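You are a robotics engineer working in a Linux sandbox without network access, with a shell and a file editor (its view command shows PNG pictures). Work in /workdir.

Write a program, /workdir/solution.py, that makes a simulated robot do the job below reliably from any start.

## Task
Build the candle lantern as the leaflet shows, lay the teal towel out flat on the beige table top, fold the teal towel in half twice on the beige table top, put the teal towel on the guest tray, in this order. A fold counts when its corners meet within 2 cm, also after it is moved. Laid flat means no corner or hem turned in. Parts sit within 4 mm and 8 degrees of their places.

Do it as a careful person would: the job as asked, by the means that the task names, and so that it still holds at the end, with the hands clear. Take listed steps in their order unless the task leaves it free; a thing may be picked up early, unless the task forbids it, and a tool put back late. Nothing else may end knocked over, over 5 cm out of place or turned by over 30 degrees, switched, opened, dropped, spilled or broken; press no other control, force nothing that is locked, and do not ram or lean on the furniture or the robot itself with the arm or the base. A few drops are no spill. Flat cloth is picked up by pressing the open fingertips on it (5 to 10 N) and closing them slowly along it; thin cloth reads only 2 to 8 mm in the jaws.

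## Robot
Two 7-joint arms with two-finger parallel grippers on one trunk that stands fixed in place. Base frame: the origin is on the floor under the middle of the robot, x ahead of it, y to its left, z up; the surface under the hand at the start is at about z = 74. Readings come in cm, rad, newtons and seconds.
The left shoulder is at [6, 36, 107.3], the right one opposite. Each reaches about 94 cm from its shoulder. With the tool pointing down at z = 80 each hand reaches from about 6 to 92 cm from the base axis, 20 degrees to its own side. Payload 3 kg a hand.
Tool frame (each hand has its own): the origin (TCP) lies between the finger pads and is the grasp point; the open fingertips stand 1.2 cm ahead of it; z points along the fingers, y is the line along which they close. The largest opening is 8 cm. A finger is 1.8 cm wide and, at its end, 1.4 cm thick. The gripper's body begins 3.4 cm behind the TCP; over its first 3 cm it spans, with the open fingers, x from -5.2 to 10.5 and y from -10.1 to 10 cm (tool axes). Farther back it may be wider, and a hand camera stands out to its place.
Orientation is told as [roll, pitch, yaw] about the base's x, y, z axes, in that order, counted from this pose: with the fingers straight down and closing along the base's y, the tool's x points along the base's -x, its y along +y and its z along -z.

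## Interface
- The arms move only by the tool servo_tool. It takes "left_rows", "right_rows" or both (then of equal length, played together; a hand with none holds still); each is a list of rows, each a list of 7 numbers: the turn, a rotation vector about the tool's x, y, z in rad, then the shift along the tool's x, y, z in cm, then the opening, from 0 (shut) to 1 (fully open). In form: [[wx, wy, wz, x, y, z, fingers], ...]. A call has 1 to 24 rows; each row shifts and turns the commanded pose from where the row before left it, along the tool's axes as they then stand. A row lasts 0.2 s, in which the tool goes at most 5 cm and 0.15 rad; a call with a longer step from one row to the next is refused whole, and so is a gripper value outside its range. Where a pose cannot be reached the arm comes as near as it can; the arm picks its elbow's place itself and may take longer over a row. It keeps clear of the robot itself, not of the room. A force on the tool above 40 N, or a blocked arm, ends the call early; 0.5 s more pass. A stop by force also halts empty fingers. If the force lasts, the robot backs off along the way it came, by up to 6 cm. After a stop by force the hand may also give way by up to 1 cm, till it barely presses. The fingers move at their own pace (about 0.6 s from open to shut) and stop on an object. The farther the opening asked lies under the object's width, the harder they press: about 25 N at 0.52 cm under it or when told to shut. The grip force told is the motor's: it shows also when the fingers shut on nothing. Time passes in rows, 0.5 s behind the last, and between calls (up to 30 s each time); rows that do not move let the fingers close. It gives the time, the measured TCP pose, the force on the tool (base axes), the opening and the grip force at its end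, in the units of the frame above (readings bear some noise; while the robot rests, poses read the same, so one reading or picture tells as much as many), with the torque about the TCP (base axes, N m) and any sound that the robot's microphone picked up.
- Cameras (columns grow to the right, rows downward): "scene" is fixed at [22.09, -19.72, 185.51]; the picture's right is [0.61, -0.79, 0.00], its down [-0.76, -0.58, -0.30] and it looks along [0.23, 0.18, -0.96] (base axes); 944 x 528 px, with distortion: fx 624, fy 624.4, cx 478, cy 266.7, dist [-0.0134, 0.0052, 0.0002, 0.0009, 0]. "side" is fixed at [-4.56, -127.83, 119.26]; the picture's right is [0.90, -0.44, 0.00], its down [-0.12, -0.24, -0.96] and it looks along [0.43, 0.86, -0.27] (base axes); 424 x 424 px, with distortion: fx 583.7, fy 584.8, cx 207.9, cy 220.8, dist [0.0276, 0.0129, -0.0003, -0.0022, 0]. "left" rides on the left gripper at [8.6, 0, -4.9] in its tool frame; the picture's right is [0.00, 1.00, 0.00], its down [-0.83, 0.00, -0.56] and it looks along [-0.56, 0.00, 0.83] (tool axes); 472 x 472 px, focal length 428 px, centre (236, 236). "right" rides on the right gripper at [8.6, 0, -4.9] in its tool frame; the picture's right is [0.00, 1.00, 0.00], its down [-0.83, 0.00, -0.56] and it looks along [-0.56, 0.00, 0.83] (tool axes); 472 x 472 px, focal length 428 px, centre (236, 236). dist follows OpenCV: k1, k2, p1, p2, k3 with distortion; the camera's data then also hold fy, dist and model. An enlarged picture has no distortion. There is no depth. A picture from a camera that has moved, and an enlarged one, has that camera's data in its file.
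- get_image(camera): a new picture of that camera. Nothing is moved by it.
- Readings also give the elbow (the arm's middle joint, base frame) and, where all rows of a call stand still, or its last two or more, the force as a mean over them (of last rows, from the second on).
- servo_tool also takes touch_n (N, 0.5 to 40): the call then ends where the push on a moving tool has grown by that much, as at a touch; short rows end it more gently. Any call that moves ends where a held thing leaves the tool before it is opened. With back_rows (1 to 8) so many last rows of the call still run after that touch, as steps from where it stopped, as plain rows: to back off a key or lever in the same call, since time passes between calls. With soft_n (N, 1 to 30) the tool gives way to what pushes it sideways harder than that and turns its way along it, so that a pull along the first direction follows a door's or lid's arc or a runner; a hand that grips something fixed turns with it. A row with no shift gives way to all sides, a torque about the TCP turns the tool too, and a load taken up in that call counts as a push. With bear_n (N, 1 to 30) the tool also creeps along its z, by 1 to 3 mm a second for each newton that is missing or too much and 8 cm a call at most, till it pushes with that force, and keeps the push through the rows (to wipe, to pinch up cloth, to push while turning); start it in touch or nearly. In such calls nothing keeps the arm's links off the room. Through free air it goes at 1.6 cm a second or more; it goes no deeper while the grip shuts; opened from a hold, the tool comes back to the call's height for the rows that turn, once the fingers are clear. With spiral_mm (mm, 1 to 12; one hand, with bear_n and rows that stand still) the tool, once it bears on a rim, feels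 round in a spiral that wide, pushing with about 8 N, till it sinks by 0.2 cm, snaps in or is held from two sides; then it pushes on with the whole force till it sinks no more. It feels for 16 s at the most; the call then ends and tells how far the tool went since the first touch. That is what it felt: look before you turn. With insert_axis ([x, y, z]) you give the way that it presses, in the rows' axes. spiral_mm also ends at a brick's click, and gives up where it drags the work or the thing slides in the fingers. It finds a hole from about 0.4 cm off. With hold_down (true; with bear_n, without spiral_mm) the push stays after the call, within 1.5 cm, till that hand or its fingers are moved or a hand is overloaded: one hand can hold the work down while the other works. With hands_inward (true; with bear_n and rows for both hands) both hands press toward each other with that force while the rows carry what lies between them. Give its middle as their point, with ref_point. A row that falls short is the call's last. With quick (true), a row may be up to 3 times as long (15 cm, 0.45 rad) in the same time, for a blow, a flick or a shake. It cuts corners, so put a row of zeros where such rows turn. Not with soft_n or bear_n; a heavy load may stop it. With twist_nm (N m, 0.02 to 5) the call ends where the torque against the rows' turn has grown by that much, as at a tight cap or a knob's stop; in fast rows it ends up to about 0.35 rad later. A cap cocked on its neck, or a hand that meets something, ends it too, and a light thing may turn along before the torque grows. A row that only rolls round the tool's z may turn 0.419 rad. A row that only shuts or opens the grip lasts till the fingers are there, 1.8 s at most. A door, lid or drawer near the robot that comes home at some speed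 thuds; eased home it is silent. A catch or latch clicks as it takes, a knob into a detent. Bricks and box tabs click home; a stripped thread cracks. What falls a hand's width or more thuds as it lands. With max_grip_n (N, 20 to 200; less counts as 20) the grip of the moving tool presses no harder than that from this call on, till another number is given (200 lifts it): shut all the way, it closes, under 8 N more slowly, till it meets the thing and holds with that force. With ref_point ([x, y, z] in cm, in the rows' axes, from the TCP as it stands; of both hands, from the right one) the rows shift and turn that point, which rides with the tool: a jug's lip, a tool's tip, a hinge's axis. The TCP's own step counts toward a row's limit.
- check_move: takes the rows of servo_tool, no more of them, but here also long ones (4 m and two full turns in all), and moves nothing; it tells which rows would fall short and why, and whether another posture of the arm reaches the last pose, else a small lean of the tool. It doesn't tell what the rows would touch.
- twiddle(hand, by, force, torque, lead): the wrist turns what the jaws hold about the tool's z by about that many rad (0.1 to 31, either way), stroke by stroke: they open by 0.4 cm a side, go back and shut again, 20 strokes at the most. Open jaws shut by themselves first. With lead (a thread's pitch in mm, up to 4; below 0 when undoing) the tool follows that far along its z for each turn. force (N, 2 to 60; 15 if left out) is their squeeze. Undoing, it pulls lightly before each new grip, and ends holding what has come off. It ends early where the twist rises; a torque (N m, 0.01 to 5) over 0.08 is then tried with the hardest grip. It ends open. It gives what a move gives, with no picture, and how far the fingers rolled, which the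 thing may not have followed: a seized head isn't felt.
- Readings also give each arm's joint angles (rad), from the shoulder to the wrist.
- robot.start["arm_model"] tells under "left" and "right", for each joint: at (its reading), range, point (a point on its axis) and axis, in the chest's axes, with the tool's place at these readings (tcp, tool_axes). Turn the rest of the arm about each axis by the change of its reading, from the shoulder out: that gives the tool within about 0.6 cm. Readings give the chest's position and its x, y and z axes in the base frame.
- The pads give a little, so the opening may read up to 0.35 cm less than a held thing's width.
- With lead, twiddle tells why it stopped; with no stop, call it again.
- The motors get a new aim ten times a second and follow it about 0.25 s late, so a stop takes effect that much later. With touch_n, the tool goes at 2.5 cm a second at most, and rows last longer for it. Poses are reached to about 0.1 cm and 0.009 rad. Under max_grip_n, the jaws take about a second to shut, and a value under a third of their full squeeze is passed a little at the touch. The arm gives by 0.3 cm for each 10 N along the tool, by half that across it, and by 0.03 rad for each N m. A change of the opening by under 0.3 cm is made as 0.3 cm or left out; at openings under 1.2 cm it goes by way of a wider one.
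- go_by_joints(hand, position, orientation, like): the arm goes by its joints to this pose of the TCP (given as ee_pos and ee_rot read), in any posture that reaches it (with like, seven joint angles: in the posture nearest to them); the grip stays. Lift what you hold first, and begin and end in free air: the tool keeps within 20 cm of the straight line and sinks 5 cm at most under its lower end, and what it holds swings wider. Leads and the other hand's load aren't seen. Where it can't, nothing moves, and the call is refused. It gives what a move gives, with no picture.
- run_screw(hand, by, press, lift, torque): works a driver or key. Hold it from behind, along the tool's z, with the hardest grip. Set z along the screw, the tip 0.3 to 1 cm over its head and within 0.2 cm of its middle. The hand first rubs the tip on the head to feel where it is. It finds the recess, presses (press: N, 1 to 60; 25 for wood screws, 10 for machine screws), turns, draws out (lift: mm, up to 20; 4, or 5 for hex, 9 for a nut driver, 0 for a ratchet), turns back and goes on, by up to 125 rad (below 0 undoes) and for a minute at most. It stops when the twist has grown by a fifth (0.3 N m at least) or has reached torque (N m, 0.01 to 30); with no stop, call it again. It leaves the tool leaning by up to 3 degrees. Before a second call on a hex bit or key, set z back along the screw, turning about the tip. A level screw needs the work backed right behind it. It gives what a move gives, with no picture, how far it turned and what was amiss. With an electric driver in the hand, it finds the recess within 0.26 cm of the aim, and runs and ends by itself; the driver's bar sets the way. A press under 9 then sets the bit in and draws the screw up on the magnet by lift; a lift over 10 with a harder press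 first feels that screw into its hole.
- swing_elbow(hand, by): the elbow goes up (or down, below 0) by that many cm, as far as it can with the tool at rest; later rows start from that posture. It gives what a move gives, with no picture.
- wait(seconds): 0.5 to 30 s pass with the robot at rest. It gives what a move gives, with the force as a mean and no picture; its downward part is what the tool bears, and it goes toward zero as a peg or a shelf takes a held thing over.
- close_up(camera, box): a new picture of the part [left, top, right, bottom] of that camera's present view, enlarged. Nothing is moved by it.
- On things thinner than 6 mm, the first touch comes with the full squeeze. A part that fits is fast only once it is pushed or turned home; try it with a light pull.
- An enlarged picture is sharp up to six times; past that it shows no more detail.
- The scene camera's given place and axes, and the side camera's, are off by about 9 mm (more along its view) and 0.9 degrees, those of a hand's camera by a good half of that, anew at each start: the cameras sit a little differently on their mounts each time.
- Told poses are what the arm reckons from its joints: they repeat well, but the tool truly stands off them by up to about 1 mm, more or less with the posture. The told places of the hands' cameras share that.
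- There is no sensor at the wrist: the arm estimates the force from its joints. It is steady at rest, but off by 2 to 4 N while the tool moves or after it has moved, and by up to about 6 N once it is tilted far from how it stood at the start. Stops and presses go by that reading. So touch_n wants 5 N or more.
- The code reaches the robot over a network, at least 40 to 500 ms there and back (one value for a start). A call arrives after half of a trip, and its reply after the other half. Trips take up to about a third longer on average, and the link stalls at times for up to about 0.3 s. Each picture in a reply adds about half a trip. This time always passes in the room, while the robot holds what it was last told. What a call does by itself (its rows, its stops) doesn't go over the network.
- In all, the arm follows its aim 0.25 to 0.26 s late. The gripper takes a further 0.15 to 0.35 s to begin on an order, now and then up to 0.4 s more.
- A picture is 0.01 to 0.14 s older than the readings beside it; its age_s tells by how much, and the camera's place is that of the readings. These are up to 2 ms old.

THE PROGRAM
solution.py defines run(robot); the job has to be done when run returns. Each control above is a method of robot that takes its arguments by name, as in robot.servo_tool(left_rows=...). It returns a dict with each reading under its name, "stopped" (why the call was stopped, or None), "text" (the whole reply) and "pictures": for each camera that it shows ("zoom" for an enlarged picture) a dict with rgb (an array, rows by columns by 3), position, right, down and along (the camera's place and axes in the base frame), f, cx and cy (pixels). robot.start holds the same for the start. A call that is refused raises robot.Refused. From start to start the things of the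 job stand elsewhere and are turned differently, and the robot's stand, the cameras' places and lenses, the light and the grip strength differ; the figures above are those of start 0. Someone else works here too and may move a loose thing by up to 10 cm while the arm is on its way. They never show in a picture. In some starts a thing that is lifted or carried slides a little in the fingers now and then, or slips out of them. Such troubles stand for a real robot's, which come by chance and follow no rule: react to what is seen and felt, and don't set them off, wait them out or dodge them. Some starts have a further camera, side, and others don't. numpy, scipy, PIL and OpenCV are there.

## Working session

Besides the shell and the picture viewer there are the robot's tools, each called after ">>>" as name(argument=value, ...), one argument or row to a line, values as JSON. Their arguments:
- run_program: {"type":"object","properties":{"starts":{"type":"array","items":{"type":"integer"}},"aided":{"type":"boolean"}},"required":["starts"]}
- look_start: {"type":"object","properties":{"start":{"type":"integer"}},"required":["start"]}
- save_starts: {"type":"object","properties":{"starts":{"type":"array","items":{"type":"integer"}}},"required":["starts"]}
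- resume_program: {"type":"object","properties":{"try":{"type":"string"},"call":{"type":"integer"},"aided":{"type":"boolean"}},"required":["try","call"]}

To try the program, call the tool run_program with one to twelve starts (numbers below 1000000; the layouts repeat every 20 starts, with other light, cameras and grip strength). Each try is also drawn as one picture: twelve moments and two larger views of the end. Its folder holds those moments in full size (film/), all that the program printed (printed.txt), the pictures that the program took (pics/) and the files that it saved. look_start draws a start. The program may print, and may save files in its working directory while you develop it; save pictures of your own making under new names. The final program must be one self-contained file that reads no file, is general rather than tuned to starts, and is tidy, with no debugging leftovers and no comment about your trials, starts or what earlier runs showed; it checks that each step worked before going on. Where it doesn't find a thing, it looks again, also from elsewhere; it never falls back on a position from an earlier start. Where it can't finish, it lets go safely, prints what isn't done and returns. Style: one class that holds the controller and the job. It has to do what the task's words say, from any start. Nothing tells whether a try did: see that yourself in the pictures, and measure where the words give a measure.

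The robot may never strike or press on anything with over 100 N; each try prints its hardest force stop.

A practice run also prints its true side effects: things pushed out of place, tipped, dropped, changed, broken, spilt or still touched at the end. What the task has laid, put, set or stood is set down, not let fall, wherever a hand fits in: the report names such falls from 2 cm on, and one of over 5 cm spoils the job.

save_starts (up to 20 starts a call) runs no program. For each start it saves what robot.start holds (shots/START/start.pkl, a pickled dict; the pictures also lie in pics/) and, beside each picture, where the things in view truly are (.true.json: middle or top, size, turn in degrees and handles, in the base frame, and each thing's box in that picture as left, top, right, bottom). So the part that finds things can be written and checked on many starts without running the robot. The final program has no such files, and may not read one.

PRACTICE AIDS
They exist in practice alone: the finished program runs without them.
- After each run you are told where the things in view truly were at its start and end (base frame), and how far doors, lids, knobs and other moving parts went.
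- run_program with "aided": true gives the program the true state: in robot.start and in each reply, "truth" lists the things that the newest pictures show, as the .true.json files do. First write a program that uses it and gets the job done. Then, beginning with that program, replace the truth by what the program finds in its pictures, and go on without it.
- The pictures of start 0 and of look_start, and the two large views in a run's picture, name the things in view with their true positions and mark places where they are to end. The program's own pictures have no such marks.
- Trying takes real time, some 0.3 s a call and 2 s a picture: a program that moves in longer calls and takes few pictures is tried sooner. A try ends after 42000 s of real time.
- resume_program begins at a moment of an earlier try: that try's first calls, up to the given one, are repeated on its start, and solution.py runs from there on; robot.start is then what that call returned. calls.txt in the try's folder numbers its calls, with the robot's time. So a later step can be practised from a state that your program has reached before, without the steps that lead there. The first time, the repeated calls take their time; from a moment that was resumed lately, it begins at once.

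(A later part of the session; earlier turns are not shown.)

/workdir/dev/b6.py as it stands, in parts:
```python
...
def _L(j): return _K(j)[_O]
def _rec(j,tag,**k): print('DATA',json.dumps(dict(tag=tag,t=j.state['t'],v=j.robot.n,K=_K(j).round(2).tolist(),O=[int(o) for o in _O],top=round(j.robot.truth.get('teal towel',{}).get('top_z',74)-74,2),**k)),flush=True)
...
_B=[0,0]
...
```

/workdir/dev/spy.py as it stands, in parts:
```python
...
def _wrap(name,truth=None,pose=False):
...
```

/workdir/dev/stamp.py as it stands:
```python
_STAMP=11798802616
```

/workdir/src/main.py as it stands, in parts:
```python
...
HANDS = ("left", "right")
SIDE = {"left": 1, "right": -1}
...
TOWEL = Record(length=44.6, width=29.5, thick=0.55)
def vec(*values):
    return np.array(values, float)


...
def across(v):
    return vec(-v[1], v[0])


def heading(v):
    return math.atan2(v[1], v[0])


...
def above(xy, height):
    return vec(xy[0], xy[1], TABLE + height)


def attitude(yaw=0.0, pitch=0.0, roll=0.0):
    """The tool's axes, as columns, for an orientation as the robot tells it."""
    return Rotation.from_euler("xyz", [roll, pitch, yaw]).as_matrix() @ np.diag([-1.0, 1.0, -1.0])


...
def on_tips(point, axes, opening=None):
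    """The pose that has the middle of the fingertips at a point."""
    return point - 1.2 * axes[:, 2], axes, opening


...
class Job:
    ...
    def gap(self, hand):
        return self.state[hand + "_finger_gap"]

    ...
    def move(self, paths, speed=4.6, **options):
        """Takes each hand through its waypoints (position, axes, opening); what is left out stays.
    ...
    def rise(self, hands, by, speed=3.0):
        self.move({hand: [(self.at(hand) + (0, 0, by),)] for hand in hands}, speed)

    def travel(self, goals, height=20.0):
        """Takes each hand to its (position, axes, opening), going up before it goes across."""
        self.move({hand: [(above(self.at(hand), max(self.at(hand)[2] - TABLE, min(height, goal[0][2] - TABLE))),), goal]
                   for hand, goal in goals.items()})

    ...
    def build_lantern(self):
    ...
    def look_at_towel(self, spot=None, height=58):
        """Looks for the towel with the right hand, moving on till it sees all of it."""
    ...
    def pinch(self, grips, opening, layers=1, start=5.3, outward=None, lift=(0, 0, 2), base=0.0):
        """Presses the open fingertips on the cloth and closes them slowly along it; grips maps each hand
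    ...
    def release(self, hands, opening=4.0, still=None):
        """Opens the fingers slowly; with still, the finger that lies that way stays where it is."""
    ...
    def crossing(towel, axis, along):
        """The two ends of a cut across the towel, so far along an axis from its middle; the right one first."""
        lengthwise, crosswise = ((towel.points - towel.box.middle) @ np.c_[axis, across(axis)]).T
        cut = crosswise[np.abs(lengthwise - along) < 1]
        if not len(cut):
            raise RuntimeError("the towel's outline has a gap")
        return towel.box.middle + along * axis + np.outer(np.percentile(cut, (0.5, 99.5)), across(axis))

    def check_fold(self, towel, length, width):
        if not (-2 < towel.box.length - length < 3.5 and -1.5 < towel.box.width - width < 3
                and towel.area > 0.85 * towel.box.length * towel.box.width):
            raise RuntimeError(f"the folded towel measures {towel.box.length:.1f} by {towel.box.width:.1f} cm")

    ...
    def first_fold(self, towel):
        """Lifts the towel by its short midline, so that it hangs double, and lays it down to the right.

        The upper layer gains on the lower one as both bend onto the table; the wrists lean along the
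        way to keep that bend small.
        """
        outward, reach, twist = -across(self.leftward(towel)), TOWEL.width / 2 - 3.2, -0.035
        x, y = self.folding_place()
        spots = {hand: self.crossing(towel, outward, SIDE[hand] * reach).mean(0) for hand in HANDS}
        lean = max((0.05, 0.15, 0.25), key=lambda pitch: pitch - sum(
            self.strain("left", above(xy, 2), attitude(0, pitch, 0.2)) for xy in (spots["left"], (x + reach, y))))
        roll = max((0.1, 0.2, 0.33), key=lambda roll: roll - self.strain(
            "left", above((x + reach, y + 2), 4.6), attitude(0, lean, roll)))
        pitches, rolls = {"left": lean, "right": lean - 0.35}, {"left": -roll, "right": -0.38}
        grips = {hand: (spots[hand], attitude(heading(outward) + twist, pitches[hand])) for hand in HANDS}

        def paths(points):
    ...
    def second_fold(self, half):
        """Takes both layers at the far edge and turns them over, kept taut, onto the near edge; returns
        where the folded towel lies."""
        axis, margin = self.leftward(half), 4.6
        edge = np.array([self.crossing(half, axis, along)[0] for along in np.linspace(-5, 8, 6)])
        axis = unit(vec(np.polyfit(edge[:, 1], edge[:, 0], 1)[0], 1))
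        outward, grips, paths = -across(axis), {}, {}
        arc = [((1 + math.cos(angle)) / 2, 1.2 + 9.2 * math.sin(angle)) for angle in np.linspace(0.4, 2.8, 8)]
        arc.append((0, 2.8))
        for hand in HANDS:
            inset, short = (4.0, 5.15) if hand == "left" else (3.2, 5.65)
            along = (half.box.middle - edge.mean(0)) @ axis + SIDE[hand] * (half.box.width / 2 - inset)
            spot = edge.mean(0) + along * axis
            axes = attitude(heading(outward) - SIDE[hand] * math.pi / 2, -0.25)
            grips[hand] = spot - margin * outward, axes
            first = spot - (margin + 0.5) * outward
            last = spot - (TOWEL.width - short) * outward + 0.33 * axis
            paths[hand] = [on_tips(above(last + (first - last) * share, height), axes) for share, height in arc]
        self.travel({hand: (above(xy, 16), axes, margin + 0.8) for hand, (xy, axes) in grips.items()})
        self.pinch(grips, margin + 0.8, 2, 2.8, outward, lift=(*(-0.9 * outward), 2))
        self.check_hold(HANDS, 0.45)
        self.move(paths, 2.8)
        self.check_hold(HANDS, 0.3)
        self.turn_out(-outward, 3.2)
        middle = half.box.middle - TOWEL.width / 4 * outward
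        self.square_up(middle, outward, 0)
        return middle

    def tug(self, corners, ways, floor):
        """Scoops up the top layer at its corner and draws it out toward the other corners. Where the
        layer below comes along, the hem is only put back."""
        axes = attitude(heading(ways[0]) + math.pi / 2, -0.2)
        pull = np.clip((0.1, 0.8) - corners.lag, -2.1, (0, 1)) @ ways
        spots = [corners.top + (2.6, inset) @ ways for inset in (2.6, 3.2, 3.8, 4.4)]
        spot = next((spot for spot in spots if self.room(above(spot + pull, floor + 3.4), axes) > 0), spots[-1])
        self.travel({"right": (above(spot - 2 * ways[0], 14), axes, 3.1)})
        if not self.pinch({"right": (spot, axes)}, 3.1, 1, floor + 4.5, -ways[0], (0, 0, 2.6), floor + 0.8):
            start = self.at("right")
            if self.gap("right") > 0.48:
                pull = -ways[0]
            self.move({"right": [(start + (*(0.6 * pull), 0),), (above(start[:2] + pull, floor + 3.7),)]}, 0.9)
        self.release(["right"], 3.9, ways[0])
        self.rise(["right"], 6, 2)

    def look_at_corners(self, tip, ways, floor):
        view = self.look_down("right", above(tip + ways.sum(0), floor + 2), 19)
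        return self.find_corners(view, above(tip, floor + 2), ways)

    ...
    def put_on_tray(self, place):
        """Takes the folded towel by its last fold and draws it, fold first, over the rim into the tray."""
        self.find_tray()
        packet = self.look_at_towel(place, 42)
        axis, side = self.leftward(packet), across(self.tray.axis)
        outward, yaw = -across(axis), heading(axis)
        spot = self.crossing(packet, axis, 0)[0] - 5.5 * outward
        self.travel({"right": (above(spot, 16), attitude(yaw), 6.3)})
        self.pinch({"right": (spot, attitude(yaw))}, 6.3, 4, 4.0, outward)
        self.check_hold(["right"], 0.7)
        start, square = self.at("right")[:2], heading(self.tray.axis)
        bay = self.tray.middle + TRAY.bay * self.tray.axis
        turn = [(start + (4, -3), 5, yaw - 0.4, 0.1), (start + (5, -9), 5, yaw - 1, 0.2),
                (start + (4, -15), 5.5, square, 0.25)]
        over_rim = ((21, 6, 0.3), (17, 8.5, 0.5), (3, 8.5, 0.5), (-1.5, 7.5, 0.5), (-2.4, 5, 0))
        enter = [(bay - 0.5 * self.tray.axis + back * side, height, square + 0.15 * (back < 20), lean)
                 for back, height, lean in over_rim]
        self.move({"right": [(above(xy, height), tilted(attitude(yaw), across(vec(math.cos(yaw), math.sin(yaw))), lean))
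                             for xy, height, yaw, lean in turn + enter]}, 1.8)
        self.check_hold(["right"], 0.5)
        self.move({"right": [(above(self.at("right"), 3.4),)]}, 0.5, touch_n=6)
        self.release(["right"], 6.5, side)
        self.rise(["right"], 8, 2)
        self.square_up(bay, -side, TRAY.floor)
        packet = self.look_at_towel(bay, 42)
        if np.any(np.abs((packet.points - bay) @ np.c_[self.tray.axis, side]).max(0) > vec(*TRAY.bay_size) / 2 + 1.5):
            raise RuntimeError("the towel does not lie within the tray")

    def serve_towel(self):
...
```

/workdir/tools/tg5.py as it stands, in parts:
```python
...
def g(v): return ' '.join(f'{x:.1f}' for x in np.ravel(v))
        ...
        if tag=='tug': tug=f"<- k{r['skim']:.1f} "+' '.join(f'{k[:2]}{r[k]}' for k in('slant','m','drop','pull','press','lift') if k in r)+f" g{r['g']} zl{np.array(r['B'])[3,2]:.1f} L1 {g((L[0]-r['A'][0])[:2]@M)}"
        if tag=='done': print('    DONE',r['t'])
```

View /workdir/v/a.png

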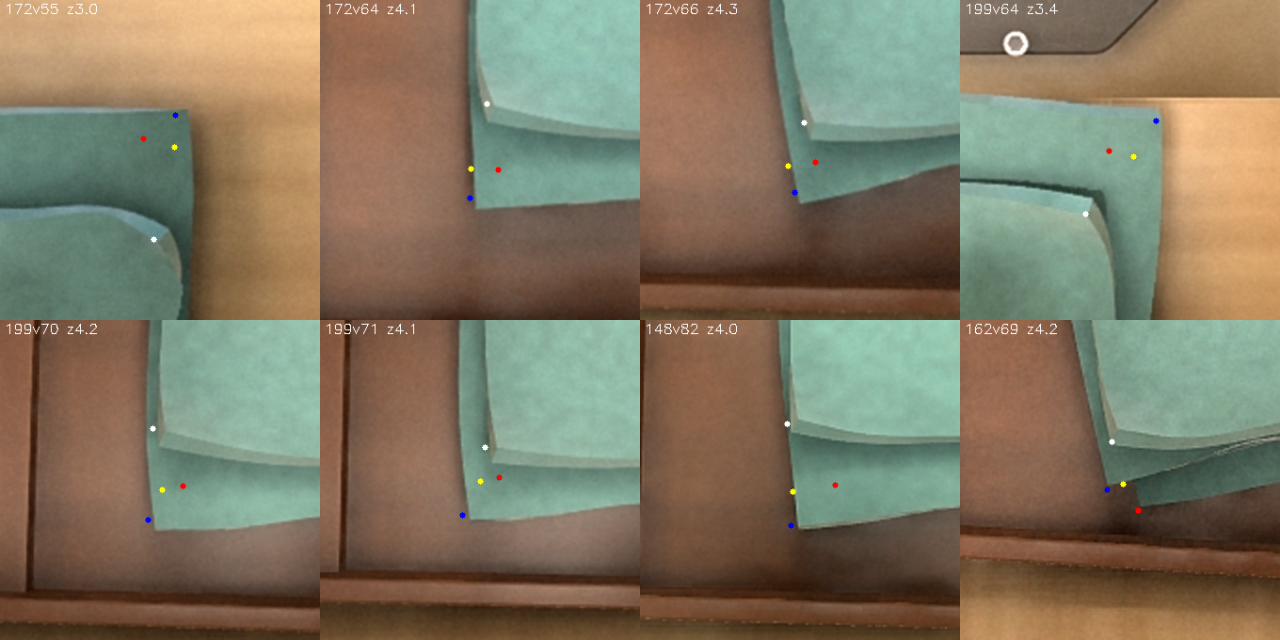

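```bash
cd /workdir && for s in 301 303 304 305 307 309 311 313 314 315 316 317; do echo -n "$s: "; tail -110 runs/047_start$s/calls.txt | awk '{c=($4=="get_image")?"I":($4=="wait")?"W":($4=="servo_tool")?".":"j"; printf "%s",c}'; echo; done; cat tools/go.sh tools/build.sh; sed -n 1,60p tools/mock.py | cut -c1-200
```

```text
301: .......W......I........W......I......W.....I..........j.I.I.........I.I.I...........I.I........I.........I.I.j
303: ......W.....j.I........W......I......W.....I...........I.I.........I.........I.I.I...........I.I.........I.I.j
304: .......I.........I.........I.........I.........I.........I.I.I...........I.I.........I.........I.........I.I.j
305: ..W......I.......W.....I...........I.I.........I.........I.........I.I.I...........I.I.........I.........I.I.j
307: ......W.....I..........j.I.I.........I.........I.........I.........I.........I.I.I...........I.I.........I.I.j
309: ....j.I.........W......I........W......I......W.....I..........j.I.I.........I.I.I...........I.I.........I.I.j
311: ...I........W......I......W.....I..........j.I.I.........I.........I.I.I...........I.I.........I.........I.I.j
313: .W......I.......W.....I..........j.I.I.........I.........I.........I.I.I...........I.I.........I.........I.I.j
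314: ..j.I.I.........W......I.........W......I......W.....I.........j.I.I.........I.I.I...........I.I.........I.I.j
315: ......I.I.........I.........I.........I.........I.........I.........I.I.I...........I.I........I.........I.I.j
316: .j.I........W......I.......W.....I...........I.I.........I.........I.........I.I.I...........I.I.........I.I.j
317: ......I........W.....j.I........W......I......W.....I..........j.I.I.........I.I.I...........I.I.........I.I.j
# go.sh "layout stage" files... : mock, then build with a fresh stamp
cd /workdir; M=$1; shift
echo "_STAMP=$(date +%s)" > dev/stamp.py; sh tools/build.sh dev/stamp.py "$@" && python3 tools/mock.py $M; grep -A12 Traceback /tmp/mock/log.txt; tail -2 /tmp/mock/log.txt | cut -c1-160
echo "_STAMP=1$(date +%s)" > dev/stamp.py; sh tools/build.sh dev/stamp.py "$@"
cd /workdir; cat src/main.py dev/spy.py "$@" > solution.py
# crude kinematic stand-in with a painter's renderer, to catch crashes before a real run
import pickle,json,glob,sys,runpy,os,numpy as np,cv2,math
from scipy.spatial.transform import Rotation as Rot
R0=np.diag([-1.,1.,-1.]); A=lambda *a:np.array(a,float)
class Refused(Exception): pass
PP={'brass candle cup':(2.9,2.2,(150,100,20)),'votive candle':(1.85,5.2,(215,205,180)),'amber glass chimney':(2.6,8.4,(170,90,30))}
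class M:
    Refused=Refused
    def __init__(s,i):
        s.start=pickle.load(open(f'/workdir/shots/{i}/start.pkl','rb')); s.r={k:v for k,v in s.start.items() if k!='pictures'}
        T={t['name']+('_top' if 'top' in t else ''):t for f in glob.glob(f'/workdir/shots/{i}/pics/*.true.json') for t in json.load(open(f))['things']}
        s.cx,s.cy=T['beige table top_top']['top'][:2]; s.leaf=T['leaflet']; s.p={n:A(*T[n]['centre'][:2],74) for n in PP}; s.h={}; s.cloth=set()
        c=A(*T['teal towel']['centre'][:2]); s.tw=c+A((-9,-9),(-3,0),(-11,10),(0,6),(9,10),(8,-10)); s.stage=int(sys.argv[2]) if len(sys.argv)>2 else 0
        s.fail=set(map(int,sys.argv[3:])); s.ng=0
    def pose(s,h): return np.array(s.r[h+'_ee_pos']),Rot.from_euler('xyz',s.r[h+'_ee_rot']).as_matrix()@R0
    def servo_tool(s,**k):
        rel=None; s.r['stopped']=None
        for h in('left','right'):
            p,R=s.pose(h); rows=k.get(h+'_rows') or []; assert len(rows)<=24; json.dumps(k)
            for w in rows:
                q=3 if k.get("quick") else 1; assert np.linalg.norm(w[:3])<=0.15*q and np.linalg.norm(w[3:6])<=5*q and 0<=w[6]<=1,w
                p=p+R@w[3:6]; R=R@Rot.from_rotvec(w[:3]).as_matrix(); g=w[6]*8
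                if h in s.h:
                    n,o=s.h[h]; fl=74+(0 if p[1]>s.cy-22 else {2.9:.6,1.85:1,2.6:.95}[PP[n][0]]); p[2]=max(p[2],fl-o[2]); s.p[n]=p+o
                    if g>2*PP[n][0]: del s.h[h]
                    else: g=2*PP[n][0]
                elif h in s.cloth:
                    if g>2: s.cloth.discard(h); rel=p
                    else: g=1.6
                elif g==0 and s.r[h+'_finger_gap']>0:
                    s.ng+=1; n=min(PP,key=lambda n:np.linalg.norm(s.p[n][:2]-p[:2]))
                    if s.ng in s.fail: pass
                    elif np.linalg.norm(s.p[n][:2]-p[:2])<1 and 'bear_n' not in k: s.h[h]=(n,s.p[n]-p); g=2*PP[n][0]
                    elif p[2]<79: s.cloth.add(h); g=1.6
                s.r[h+'_finger_gap']=round(g,2)
            s.r[h+'_ee_pos']=[round(float(x),2) for x in p]; s.r[h+'_ee_rot']=list(Rot.from_matrix(R@R0).as_euler('xyz'))
        if rel is not None and not s.cloth:
            s.stage+=1; x=rel[0]; y=(s.r['left_ee_pos'][1]+s.r['right_ee_pos'][1])/2; B=lambda x,y,a,b:A((x,y),(x+a,y),(x+a,y+b),(x,y+b))
            s.tw=[0,A((x,y-26.7),(x+24.6,y-10.4),(x+17.7,y),(x+24.6,y+10.4),(x,y+26.7)),B(x-4,y-22.3,29.5,44.6),B(x-3.2,y,29.5,22.5),B(x-4,y-11.2,15.5,22.5),B(x-11,rel[1]-5,22.5,15)][min(s.stage,5)]
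        s.r['t']+=0.5+0.2*len(k.get('left_rows') or k.get('right_rows')); return dict(s.r)
    def swing_elbow(s,**k): return dict(s.r)
    def wait(s,seconds): return dict(s.r)
    def go_by_joints(s,hand,position,orientation,like=None):
        s.r[hand+"_ee_pos"]=list(position); s.r[hand+"_ee_rot"]=list(orientation); return dict(s.r)
    def get_image(s,camera):
        c=dict(s.start['pictures'][camera])
        if camera not in('left','right'): return {'pictures':{camera:c}}
        p,R=s.pose(camera); c.update(position=p+R@[8.6,0,-4.9],right=R@[0,1,0],down=R@[-.828,0,-.561],along=R@[-.561,0,.828]); im=np.full((472,472,3),(110,100,85),np.uint8)
        def poly(P,col):
            d=(np.array(P,float)-c['position'])@np.array([c['right'],c['down'],c['along']]).T; o=[]
            for a,b in zip(d,np.roll(d,-1,0)):
                if a[2]>1: o.append(a)
                if (a[2]>1)!=(b[2]>1): o.append(a+(b-a)*(1-a[2])/(b[2]-a[2]))
            if len(o)>2: o=np.array(o); cv2.fillPoly(im,[np.int32(16*(236+427.6*o[:,:2]/o[:,2:]))],col,cv2.LINE_AA,4)
        box=lambda x,y,a,b,z:[(x-a,y-b,z),(x+a,y-b,z),(x+a,y+b,z),(x-a,y+b,z)]; an=np.linspace(0,6.283,48); disc=lambda q,r:q+np.c_[r*np.cos(an),r*np.sin(an),0*an]
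        poly(box(s.cx,s.cy,35,65,74),(195,160,112)); a=math.radians(s.leaf['yaw']+90); n=A(math.cos(a),math.sin(a),0); t=A(-n[1],n[0],0); F=A(*s.leaf['centre'][:2],74)-9.65*n; U=14*n+A(0,0,26.5)
        poly([F-21*t,F+21*t,F+21*t+U,F-21*t+U],(200,195,180)); poly(box(s.cx-13,s.cy-34.5,17.5,11,76.2),(95,64,47)); poly(disc(A(s.cx+.5,s.cy-34.5,75.55),2.975),(60,40,30))
        poly(np.c_[s.tw,np.full(len(s.tw),74.4)],(100,130,115))
        if s.stage==1: poly(np.c_[[s.tw[0],s.tw[0]+(.3,0),s.tw[3]+(-.3,-1),s.tw[3]+(-.6,-1)],np.full(4,74.8)],(70,95,85))
        for n,(r,H,col) in PP.items():
```

```bash
cd /workdir && cat > tools/tg7.py <<'EOF'
import sys,glob,json,numpy as np
R=[]
for run in sys.argv[1:]:
  for d in sorted(glob.glob(f'runs/{run}_start*')):
    for l in open(d+'/log.txt'):
        if not l.startswith('DATA'): continue
        r=json.loads(l[5:])
        if r['tag']!='tug' or not 0.15<r['g']<0.48: continue
        L=np.array(r['K'])[r['O']]; A=np.array(r['A']); u=np.array(r['u']); W=np.array([u,[u[1],-u[0]]])
        a=(A[1:,:2]-A[0,:2])@W.T; b=(L[1:,:2]-L[0,:2])@W.T; lag=np.array(r['lag'])
        pull=np.array(r['pl']) if 'pl' in r else np.clip((0.1,0.8)-lag,-2.1,(0,1))
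        R.append([*pull,*(b-a)[2],*(b-a)[1],*(b-a)[0],*(a[2]-a[1]),*(b[2]-b[1]),A[3,2]-A[2,2],L[3,2]-L[2,2],r['floor']])
R=np.array(R); np.set_printoptions(precision=2,suppress=True,linewidth=200)
print(len(R),'pull, dL4, dL3, dL2, L43 before, after, dz before, after, floor'); print(R.mean(0)); print(R.std(0))
X=np.c_[np.ones(len(R)),R[:,0],R[:,1]]
for k,n in((2,'dL4_1'),(3,'dL4_2'),(4,'dL3_1'),(5,'dL3_2'),(10,'L43 after')):
    c=np.linalg.lstsq(X,R[:,k],rcond=None)[0]; print(n,c,(R[:,k]-X@c).std().round(2))
X=np.c_[np.ones(len(R)),R[:,8],R[:,13]]; c=np.linalg.lstsq(X,R[:,10],rcond=None)[0]; print('after ~ before, dz',c,(R[:,10]-X@c).std())
EOF
python3 tools/tg7.py 046
```

```text
40 pull, dL4, dL3, dL2, L43 before, after, dz before, after, floor
[-1.69  0.21 -0.38 -0.08 -0.03  0.06 -0.02  0.02  1.86  0.39  1.51  0.25  1.26  1.4   0.27]
[0.25 0.33 0.33 0.25 0.11 0.09 0.08 0.06 0.38 0.39 0.38 0.29 0.67 0.7  0.3 ]
dL4_1 [0.99 0.82 0.06] 0.26
dL4_2 [0.19 0.22 0.53] 0.17
dL3_1 [0.03 0.03 0.01] 0.11
dL3_2 [0.07 0.01 0.  ] 0.09
L43 after [ 0.76 -0.41  0.31] 0.35
after ~ before, dz [0.37 0.49 0.16] 0.28730544199116653
```

```bash
cd /workdir && cp src/main.py src/main_v9.py && python3 - <<'EOF'
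p='src/main.py'; s=open(p).read()
def rep(a,b):
    global s
    assert s.count(a)==1,a
    s=s.replace(a,b)
rep('(4.0, 5.15) if hand == "left" else (3.2, 5.65)','(4.0, 5.0) if hand == "left" else (3.2, 5.55)')
rep('+ 0.33 * axis','+ 0.2 * axis')
rep('spots = {hand: self.crossing(towel, outward, SIDE[hand] * reach).mean(0) for hand in HANDS}',
    'spots = {hand: self.crossing(towel, outward, SIDE[hand] * reach).mean(0) - (0, 0.15) for hand in HANDS}')
rep('square + 0.15 * (back < 20)','square + 0.05 * (back < 20)')
rep('np.clip((0.1, 0.8) - corners.lag, -2.1, (0, 1))','np.clip((0.1, 1.1) - corners.lag, -2.1, (0, 1.2))')
open(p,'w').write(s)
EOF
cat > dev/b7.py <<'EOF'
import random as _rnd
_REAL=7600; _CAP=2300
_R=_rnd.Random()
def _tug(self, corners, ways, floor):
    extra=_R.choice((0,0.8)); zend=_R.choice((3.7,3.3)); A=_L(self)
    axes = attitude(heading(ways[0]) + math.pi / 2, -0.2)
    pl=np.clip((0.1, 1.1) - corners.lag, -2.1, (0, 1.2))-(extra,0); pull = pl @ ways
    spots = [corners.top + (2.6, inset) @ ways for inset in (2.6, 3.2, 3.8, 4.4)]
    spot = next((spot for spot in spots if self.room(above(spot + pull, floor + 3.4), axes) > 0), spots[-1])
    self.travel({"right": (above(spot - 2 * ways[0], 14), axes, 3.1)})
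    if not self.pinch({"right": (spot, axes)}, 3.1, 1, floor + 4.5, -ways[0], (0, 0, 2.6), floor + 0.8):
        start = self.at("right")
        if self.gap("right") > 0.48:
            pull = -ways[0]
        self.move({"right": [(start + (*(0.6 * pull), 0),), (above(start[:2] + pull, floor + zend),)]}, 0.9)
    self.release(["right"], 3.9, ways[0])
    self.rise(["right"], 6, 2)
    _rec(self,'tug',skim=extra,lift=zend,pl=pl.round(2).tolist(),g=_B[1],floor=floor,u=ways[0].round(3).tolist(),lag=corners.lag.round(2).tolist(),A=A.round(2).tolist(),B=_B[0].round(2).tolist())
Job.tug=_tug
def _pat(self, corners, ways, floor):
    kind=_R.choice('ABC'); A=_L(self)
    axes = attitude(heading(ways[0]) + math.pi / 2, -0.2)
    def at(a,b,h): return on_tips(above(corners.top+(a,b)@ways,floor+h),axes,0)
    room=self.room(at(0.5,0.5,2.0)[0]+(0,0,0),axes)
    first={'A':(1.0,1.0),'B':(3.2,3.0),'C':(2.6,2.0)}[kind]
    self.travel({"right": at(*first,11)})
    self.move({"right":[at(*first,5.0)]},3)
    if kind=='A':
        self.move({"right":[at(*first,1.3)]},0.5,touch_n=6)
    elif kind=='B':
        self.move({"right":[at(*first,3.2),at(0.7,0.8,2.4)]},0.8)
        self.move({"right":[at(0.7,0.8,1.3)]},0.4,touch_n=6)
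    else:
        self.move({"right":[at(*first,1.3)]},0.5,touch_n=5)
        h=self.at('right')[2]-at(0,0,0)[0][2]+0.3
        self.move({"right":[at(*first,h),at(-0.3,0.6,h-0.15)]},0.6)
    h=self.at('right')[2]-at(0,0,0)[0][2]; B=_L(self); f=self.state['right_wrist_force']
    self.rise(["right"], 6, 2)
    _rec(self,'pat',kind=kind,h=round(h,2),f=f,room=round(room,1),floor=floor,u=ways[0].round(3).tolist(),A=A.round(2).tolist(),B=B.round(2).tolist())
def _square_up(self, spot, foldward, floor):
    packet = self.look_at_towel(spot, 42)
    self.check_fold(packet, TOWEL.length / 2, TOWEL.width / 2)
    inward = across(packet.box.axis) * np.sign(across(packet.box.axis) @ foldward)
    ways = np.array([inward, -across(inward)])
    if math.dist(*self.crossing(packet, ways[1], 8)) > TOWEL.width / 2 + 0.95:
        raise RuntimeError("the second fold is askew")
    tip = packet.box.middle - vec(packet.box.width, packet.box.length) / 2 @ ways
    corners = self.look_at_corners(tip, ways, floor)
    if _R.random()<0.5 and corners.spread<4.8:
        _pat(self,corners,ways,floor); corners = self.look_at_corners(corners.outer, ways, floor)
    for aim in np.linspace(1.55, 1.9, 5):
        if not aim < corners.spread < 4.8:
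            break
        self.tug(corners, ways, floor)
        corners = self.look_at_corners(corners.outer, ways, floor)
        if _R.random()<0.6 and corners.spread<4.8:
            _pat(self,corners,ways,floor); corners = self.look_at_corners(corners.outer, ways, floor)
    if corners.spread > 2.3:
        raise RuntimeError(f"the towel's corners lie {corners.spread:.1f} cm apart")
    print(f"The folded towel's corners meet within {corners.spread:.1f} cm.")
Job.square_up=_square_up; _wrap('square_up')
def _job(j):
    j.build_lantern()
    for _ in range(int(os.environ.get('CYCLES',4))):
        j.serve_towel(); _rec(j,'done')
EOF
python3 - <<'EOF'
p='/workdir/tools/tg5.py'; s=open(p).read()
s=s.replace("        if tag=='done'","        if tag=='pat': tug=f\"<- PAT {r['kind']} h{r['h']} zB{np.array(r['B'])[3,2]:.1f} f{r['f'][2]} room{r['room']} L1 {g((L[0]-r['A'][0])[:2]@M)}\"\n        if tag=='done'")
open(p,'w').write(s)
EOF
CYCLES=1 TRUTH=1 sh tools/go.sh "19" dev/b6.py dev/b7.py; grep -c '"pat"' /tmp/mock/log.txt; CYCLES=1 TRUTH=1 sh tools/go.sh "2" dev/b6.py dev/b7.py; grep '"pat"\|"tug"' /tmp/mock/log.txt | cut -c1-200
```

```text
DATA {"tag": "done", "t": 383.4999999999999, "v": 54, "K": [[67.6, 22.5, 0.3], [38.3, 22.3, 0.3], [38.6, -22.3, 0.3], [68.1, -22.0, 0.3]], "O": [2, 1, 0, 3], "t
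END 383.4999999999999 real 8
1
DATA {"tag": "done", "t": 401.6000000000001, "v": 55, "K": [[67.6, 22.5, 0.3], [38.3, 22.3, 0.3], [38.6, -22.3, 0.3], [68.1, -22.0, 0.3]], "O": [2, 1, 0, 3], "t
END 401.6000000000001 real 9
DATA {"tag": "pat", "t": 344.0, "v": 48, "K": [[67.6, 22.5, 0.3], [38.3, 22.3, 0.3], [38.6, -22.3, 0.3], [68.1, -22.0, 0.3]], "O": [2, 1, 0, 3], "top": 0, "kind": "C", "h": 1.45, "f": [0.0, 0.0, 0.0],
DATA {"tag": "pat", "t": 394.6000000000001, "v": 53, "K": [[67.6, 22.5, 0.3], [38.3, 22.3, 0.3], [38.6, -22.3, 0.3], [68.1, -22.0, 0.3]], "O": [2, 1, 0, 3], "top": 0, "kind": "C", "h": 1.45, "f": [0.0
```

```bash
cd /workdir && cat > /tmp/force.py <<'EOF'
_lc2=Job.look_at_corners
_N2=[0]
def _lc3(j,*a):
    c=_lc2(j,*a); _N2[0]+=1
    if _N2[0]%4!=0: c.spread=2.2
    return c
Job.look_at_corners=_lc3
EOF
CYCLES=1 TRUTH=1 sh tools/go.sh "2" dev/b6.py dev/b7.py /tmp/force.py; grep -c '"tug"' /tmp/mock/log.txt; CYCLES=1 TRUTH=1 sh tools/go.sh "9" dev/b6.py dev/b7.py; tail -3 solution.py
```

```text
Traceback (most recent call last):
  File "/workdir/solution.py", line 1479, in run
    try: _job(j)
         ~~~~^^^
  File "/workdir/solution.py", line 1587, in _job
    j.serve_towel(); _rec(j,'done')
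    ~~~~~~~~~~~~~^^
  File "/workdir/solution.py", line 1331, in serve_towel
    towel = self.flatten()
  File "/workdir/solution.py", line 1152, in flatten
    raise RuntimeError("the towel could not be laid flat")
RuntimeError: the towel could not be laid flat
END 1192.3000000000038 real 14
RuntimeError: the towel could not be laid flat
END 1192.3000000000038 real 14
1
DATA {"tag": "done", "t": 385.0999999999998, "v": 54, "K": [[67.6, 22.5, 0.3], [38.3, 22.3, 0.3], [38.6, -22.3, 0.3], [68.1, -22.0, 0.3]], "O": [2, 1, 0, 3], "t
END 385.0999999999998 real 7
    j.build_lantern()
    for _ in range(int(os.environ.get('CYCLES',4))):
        j.serve_towel(); _rec(j,'done')
```

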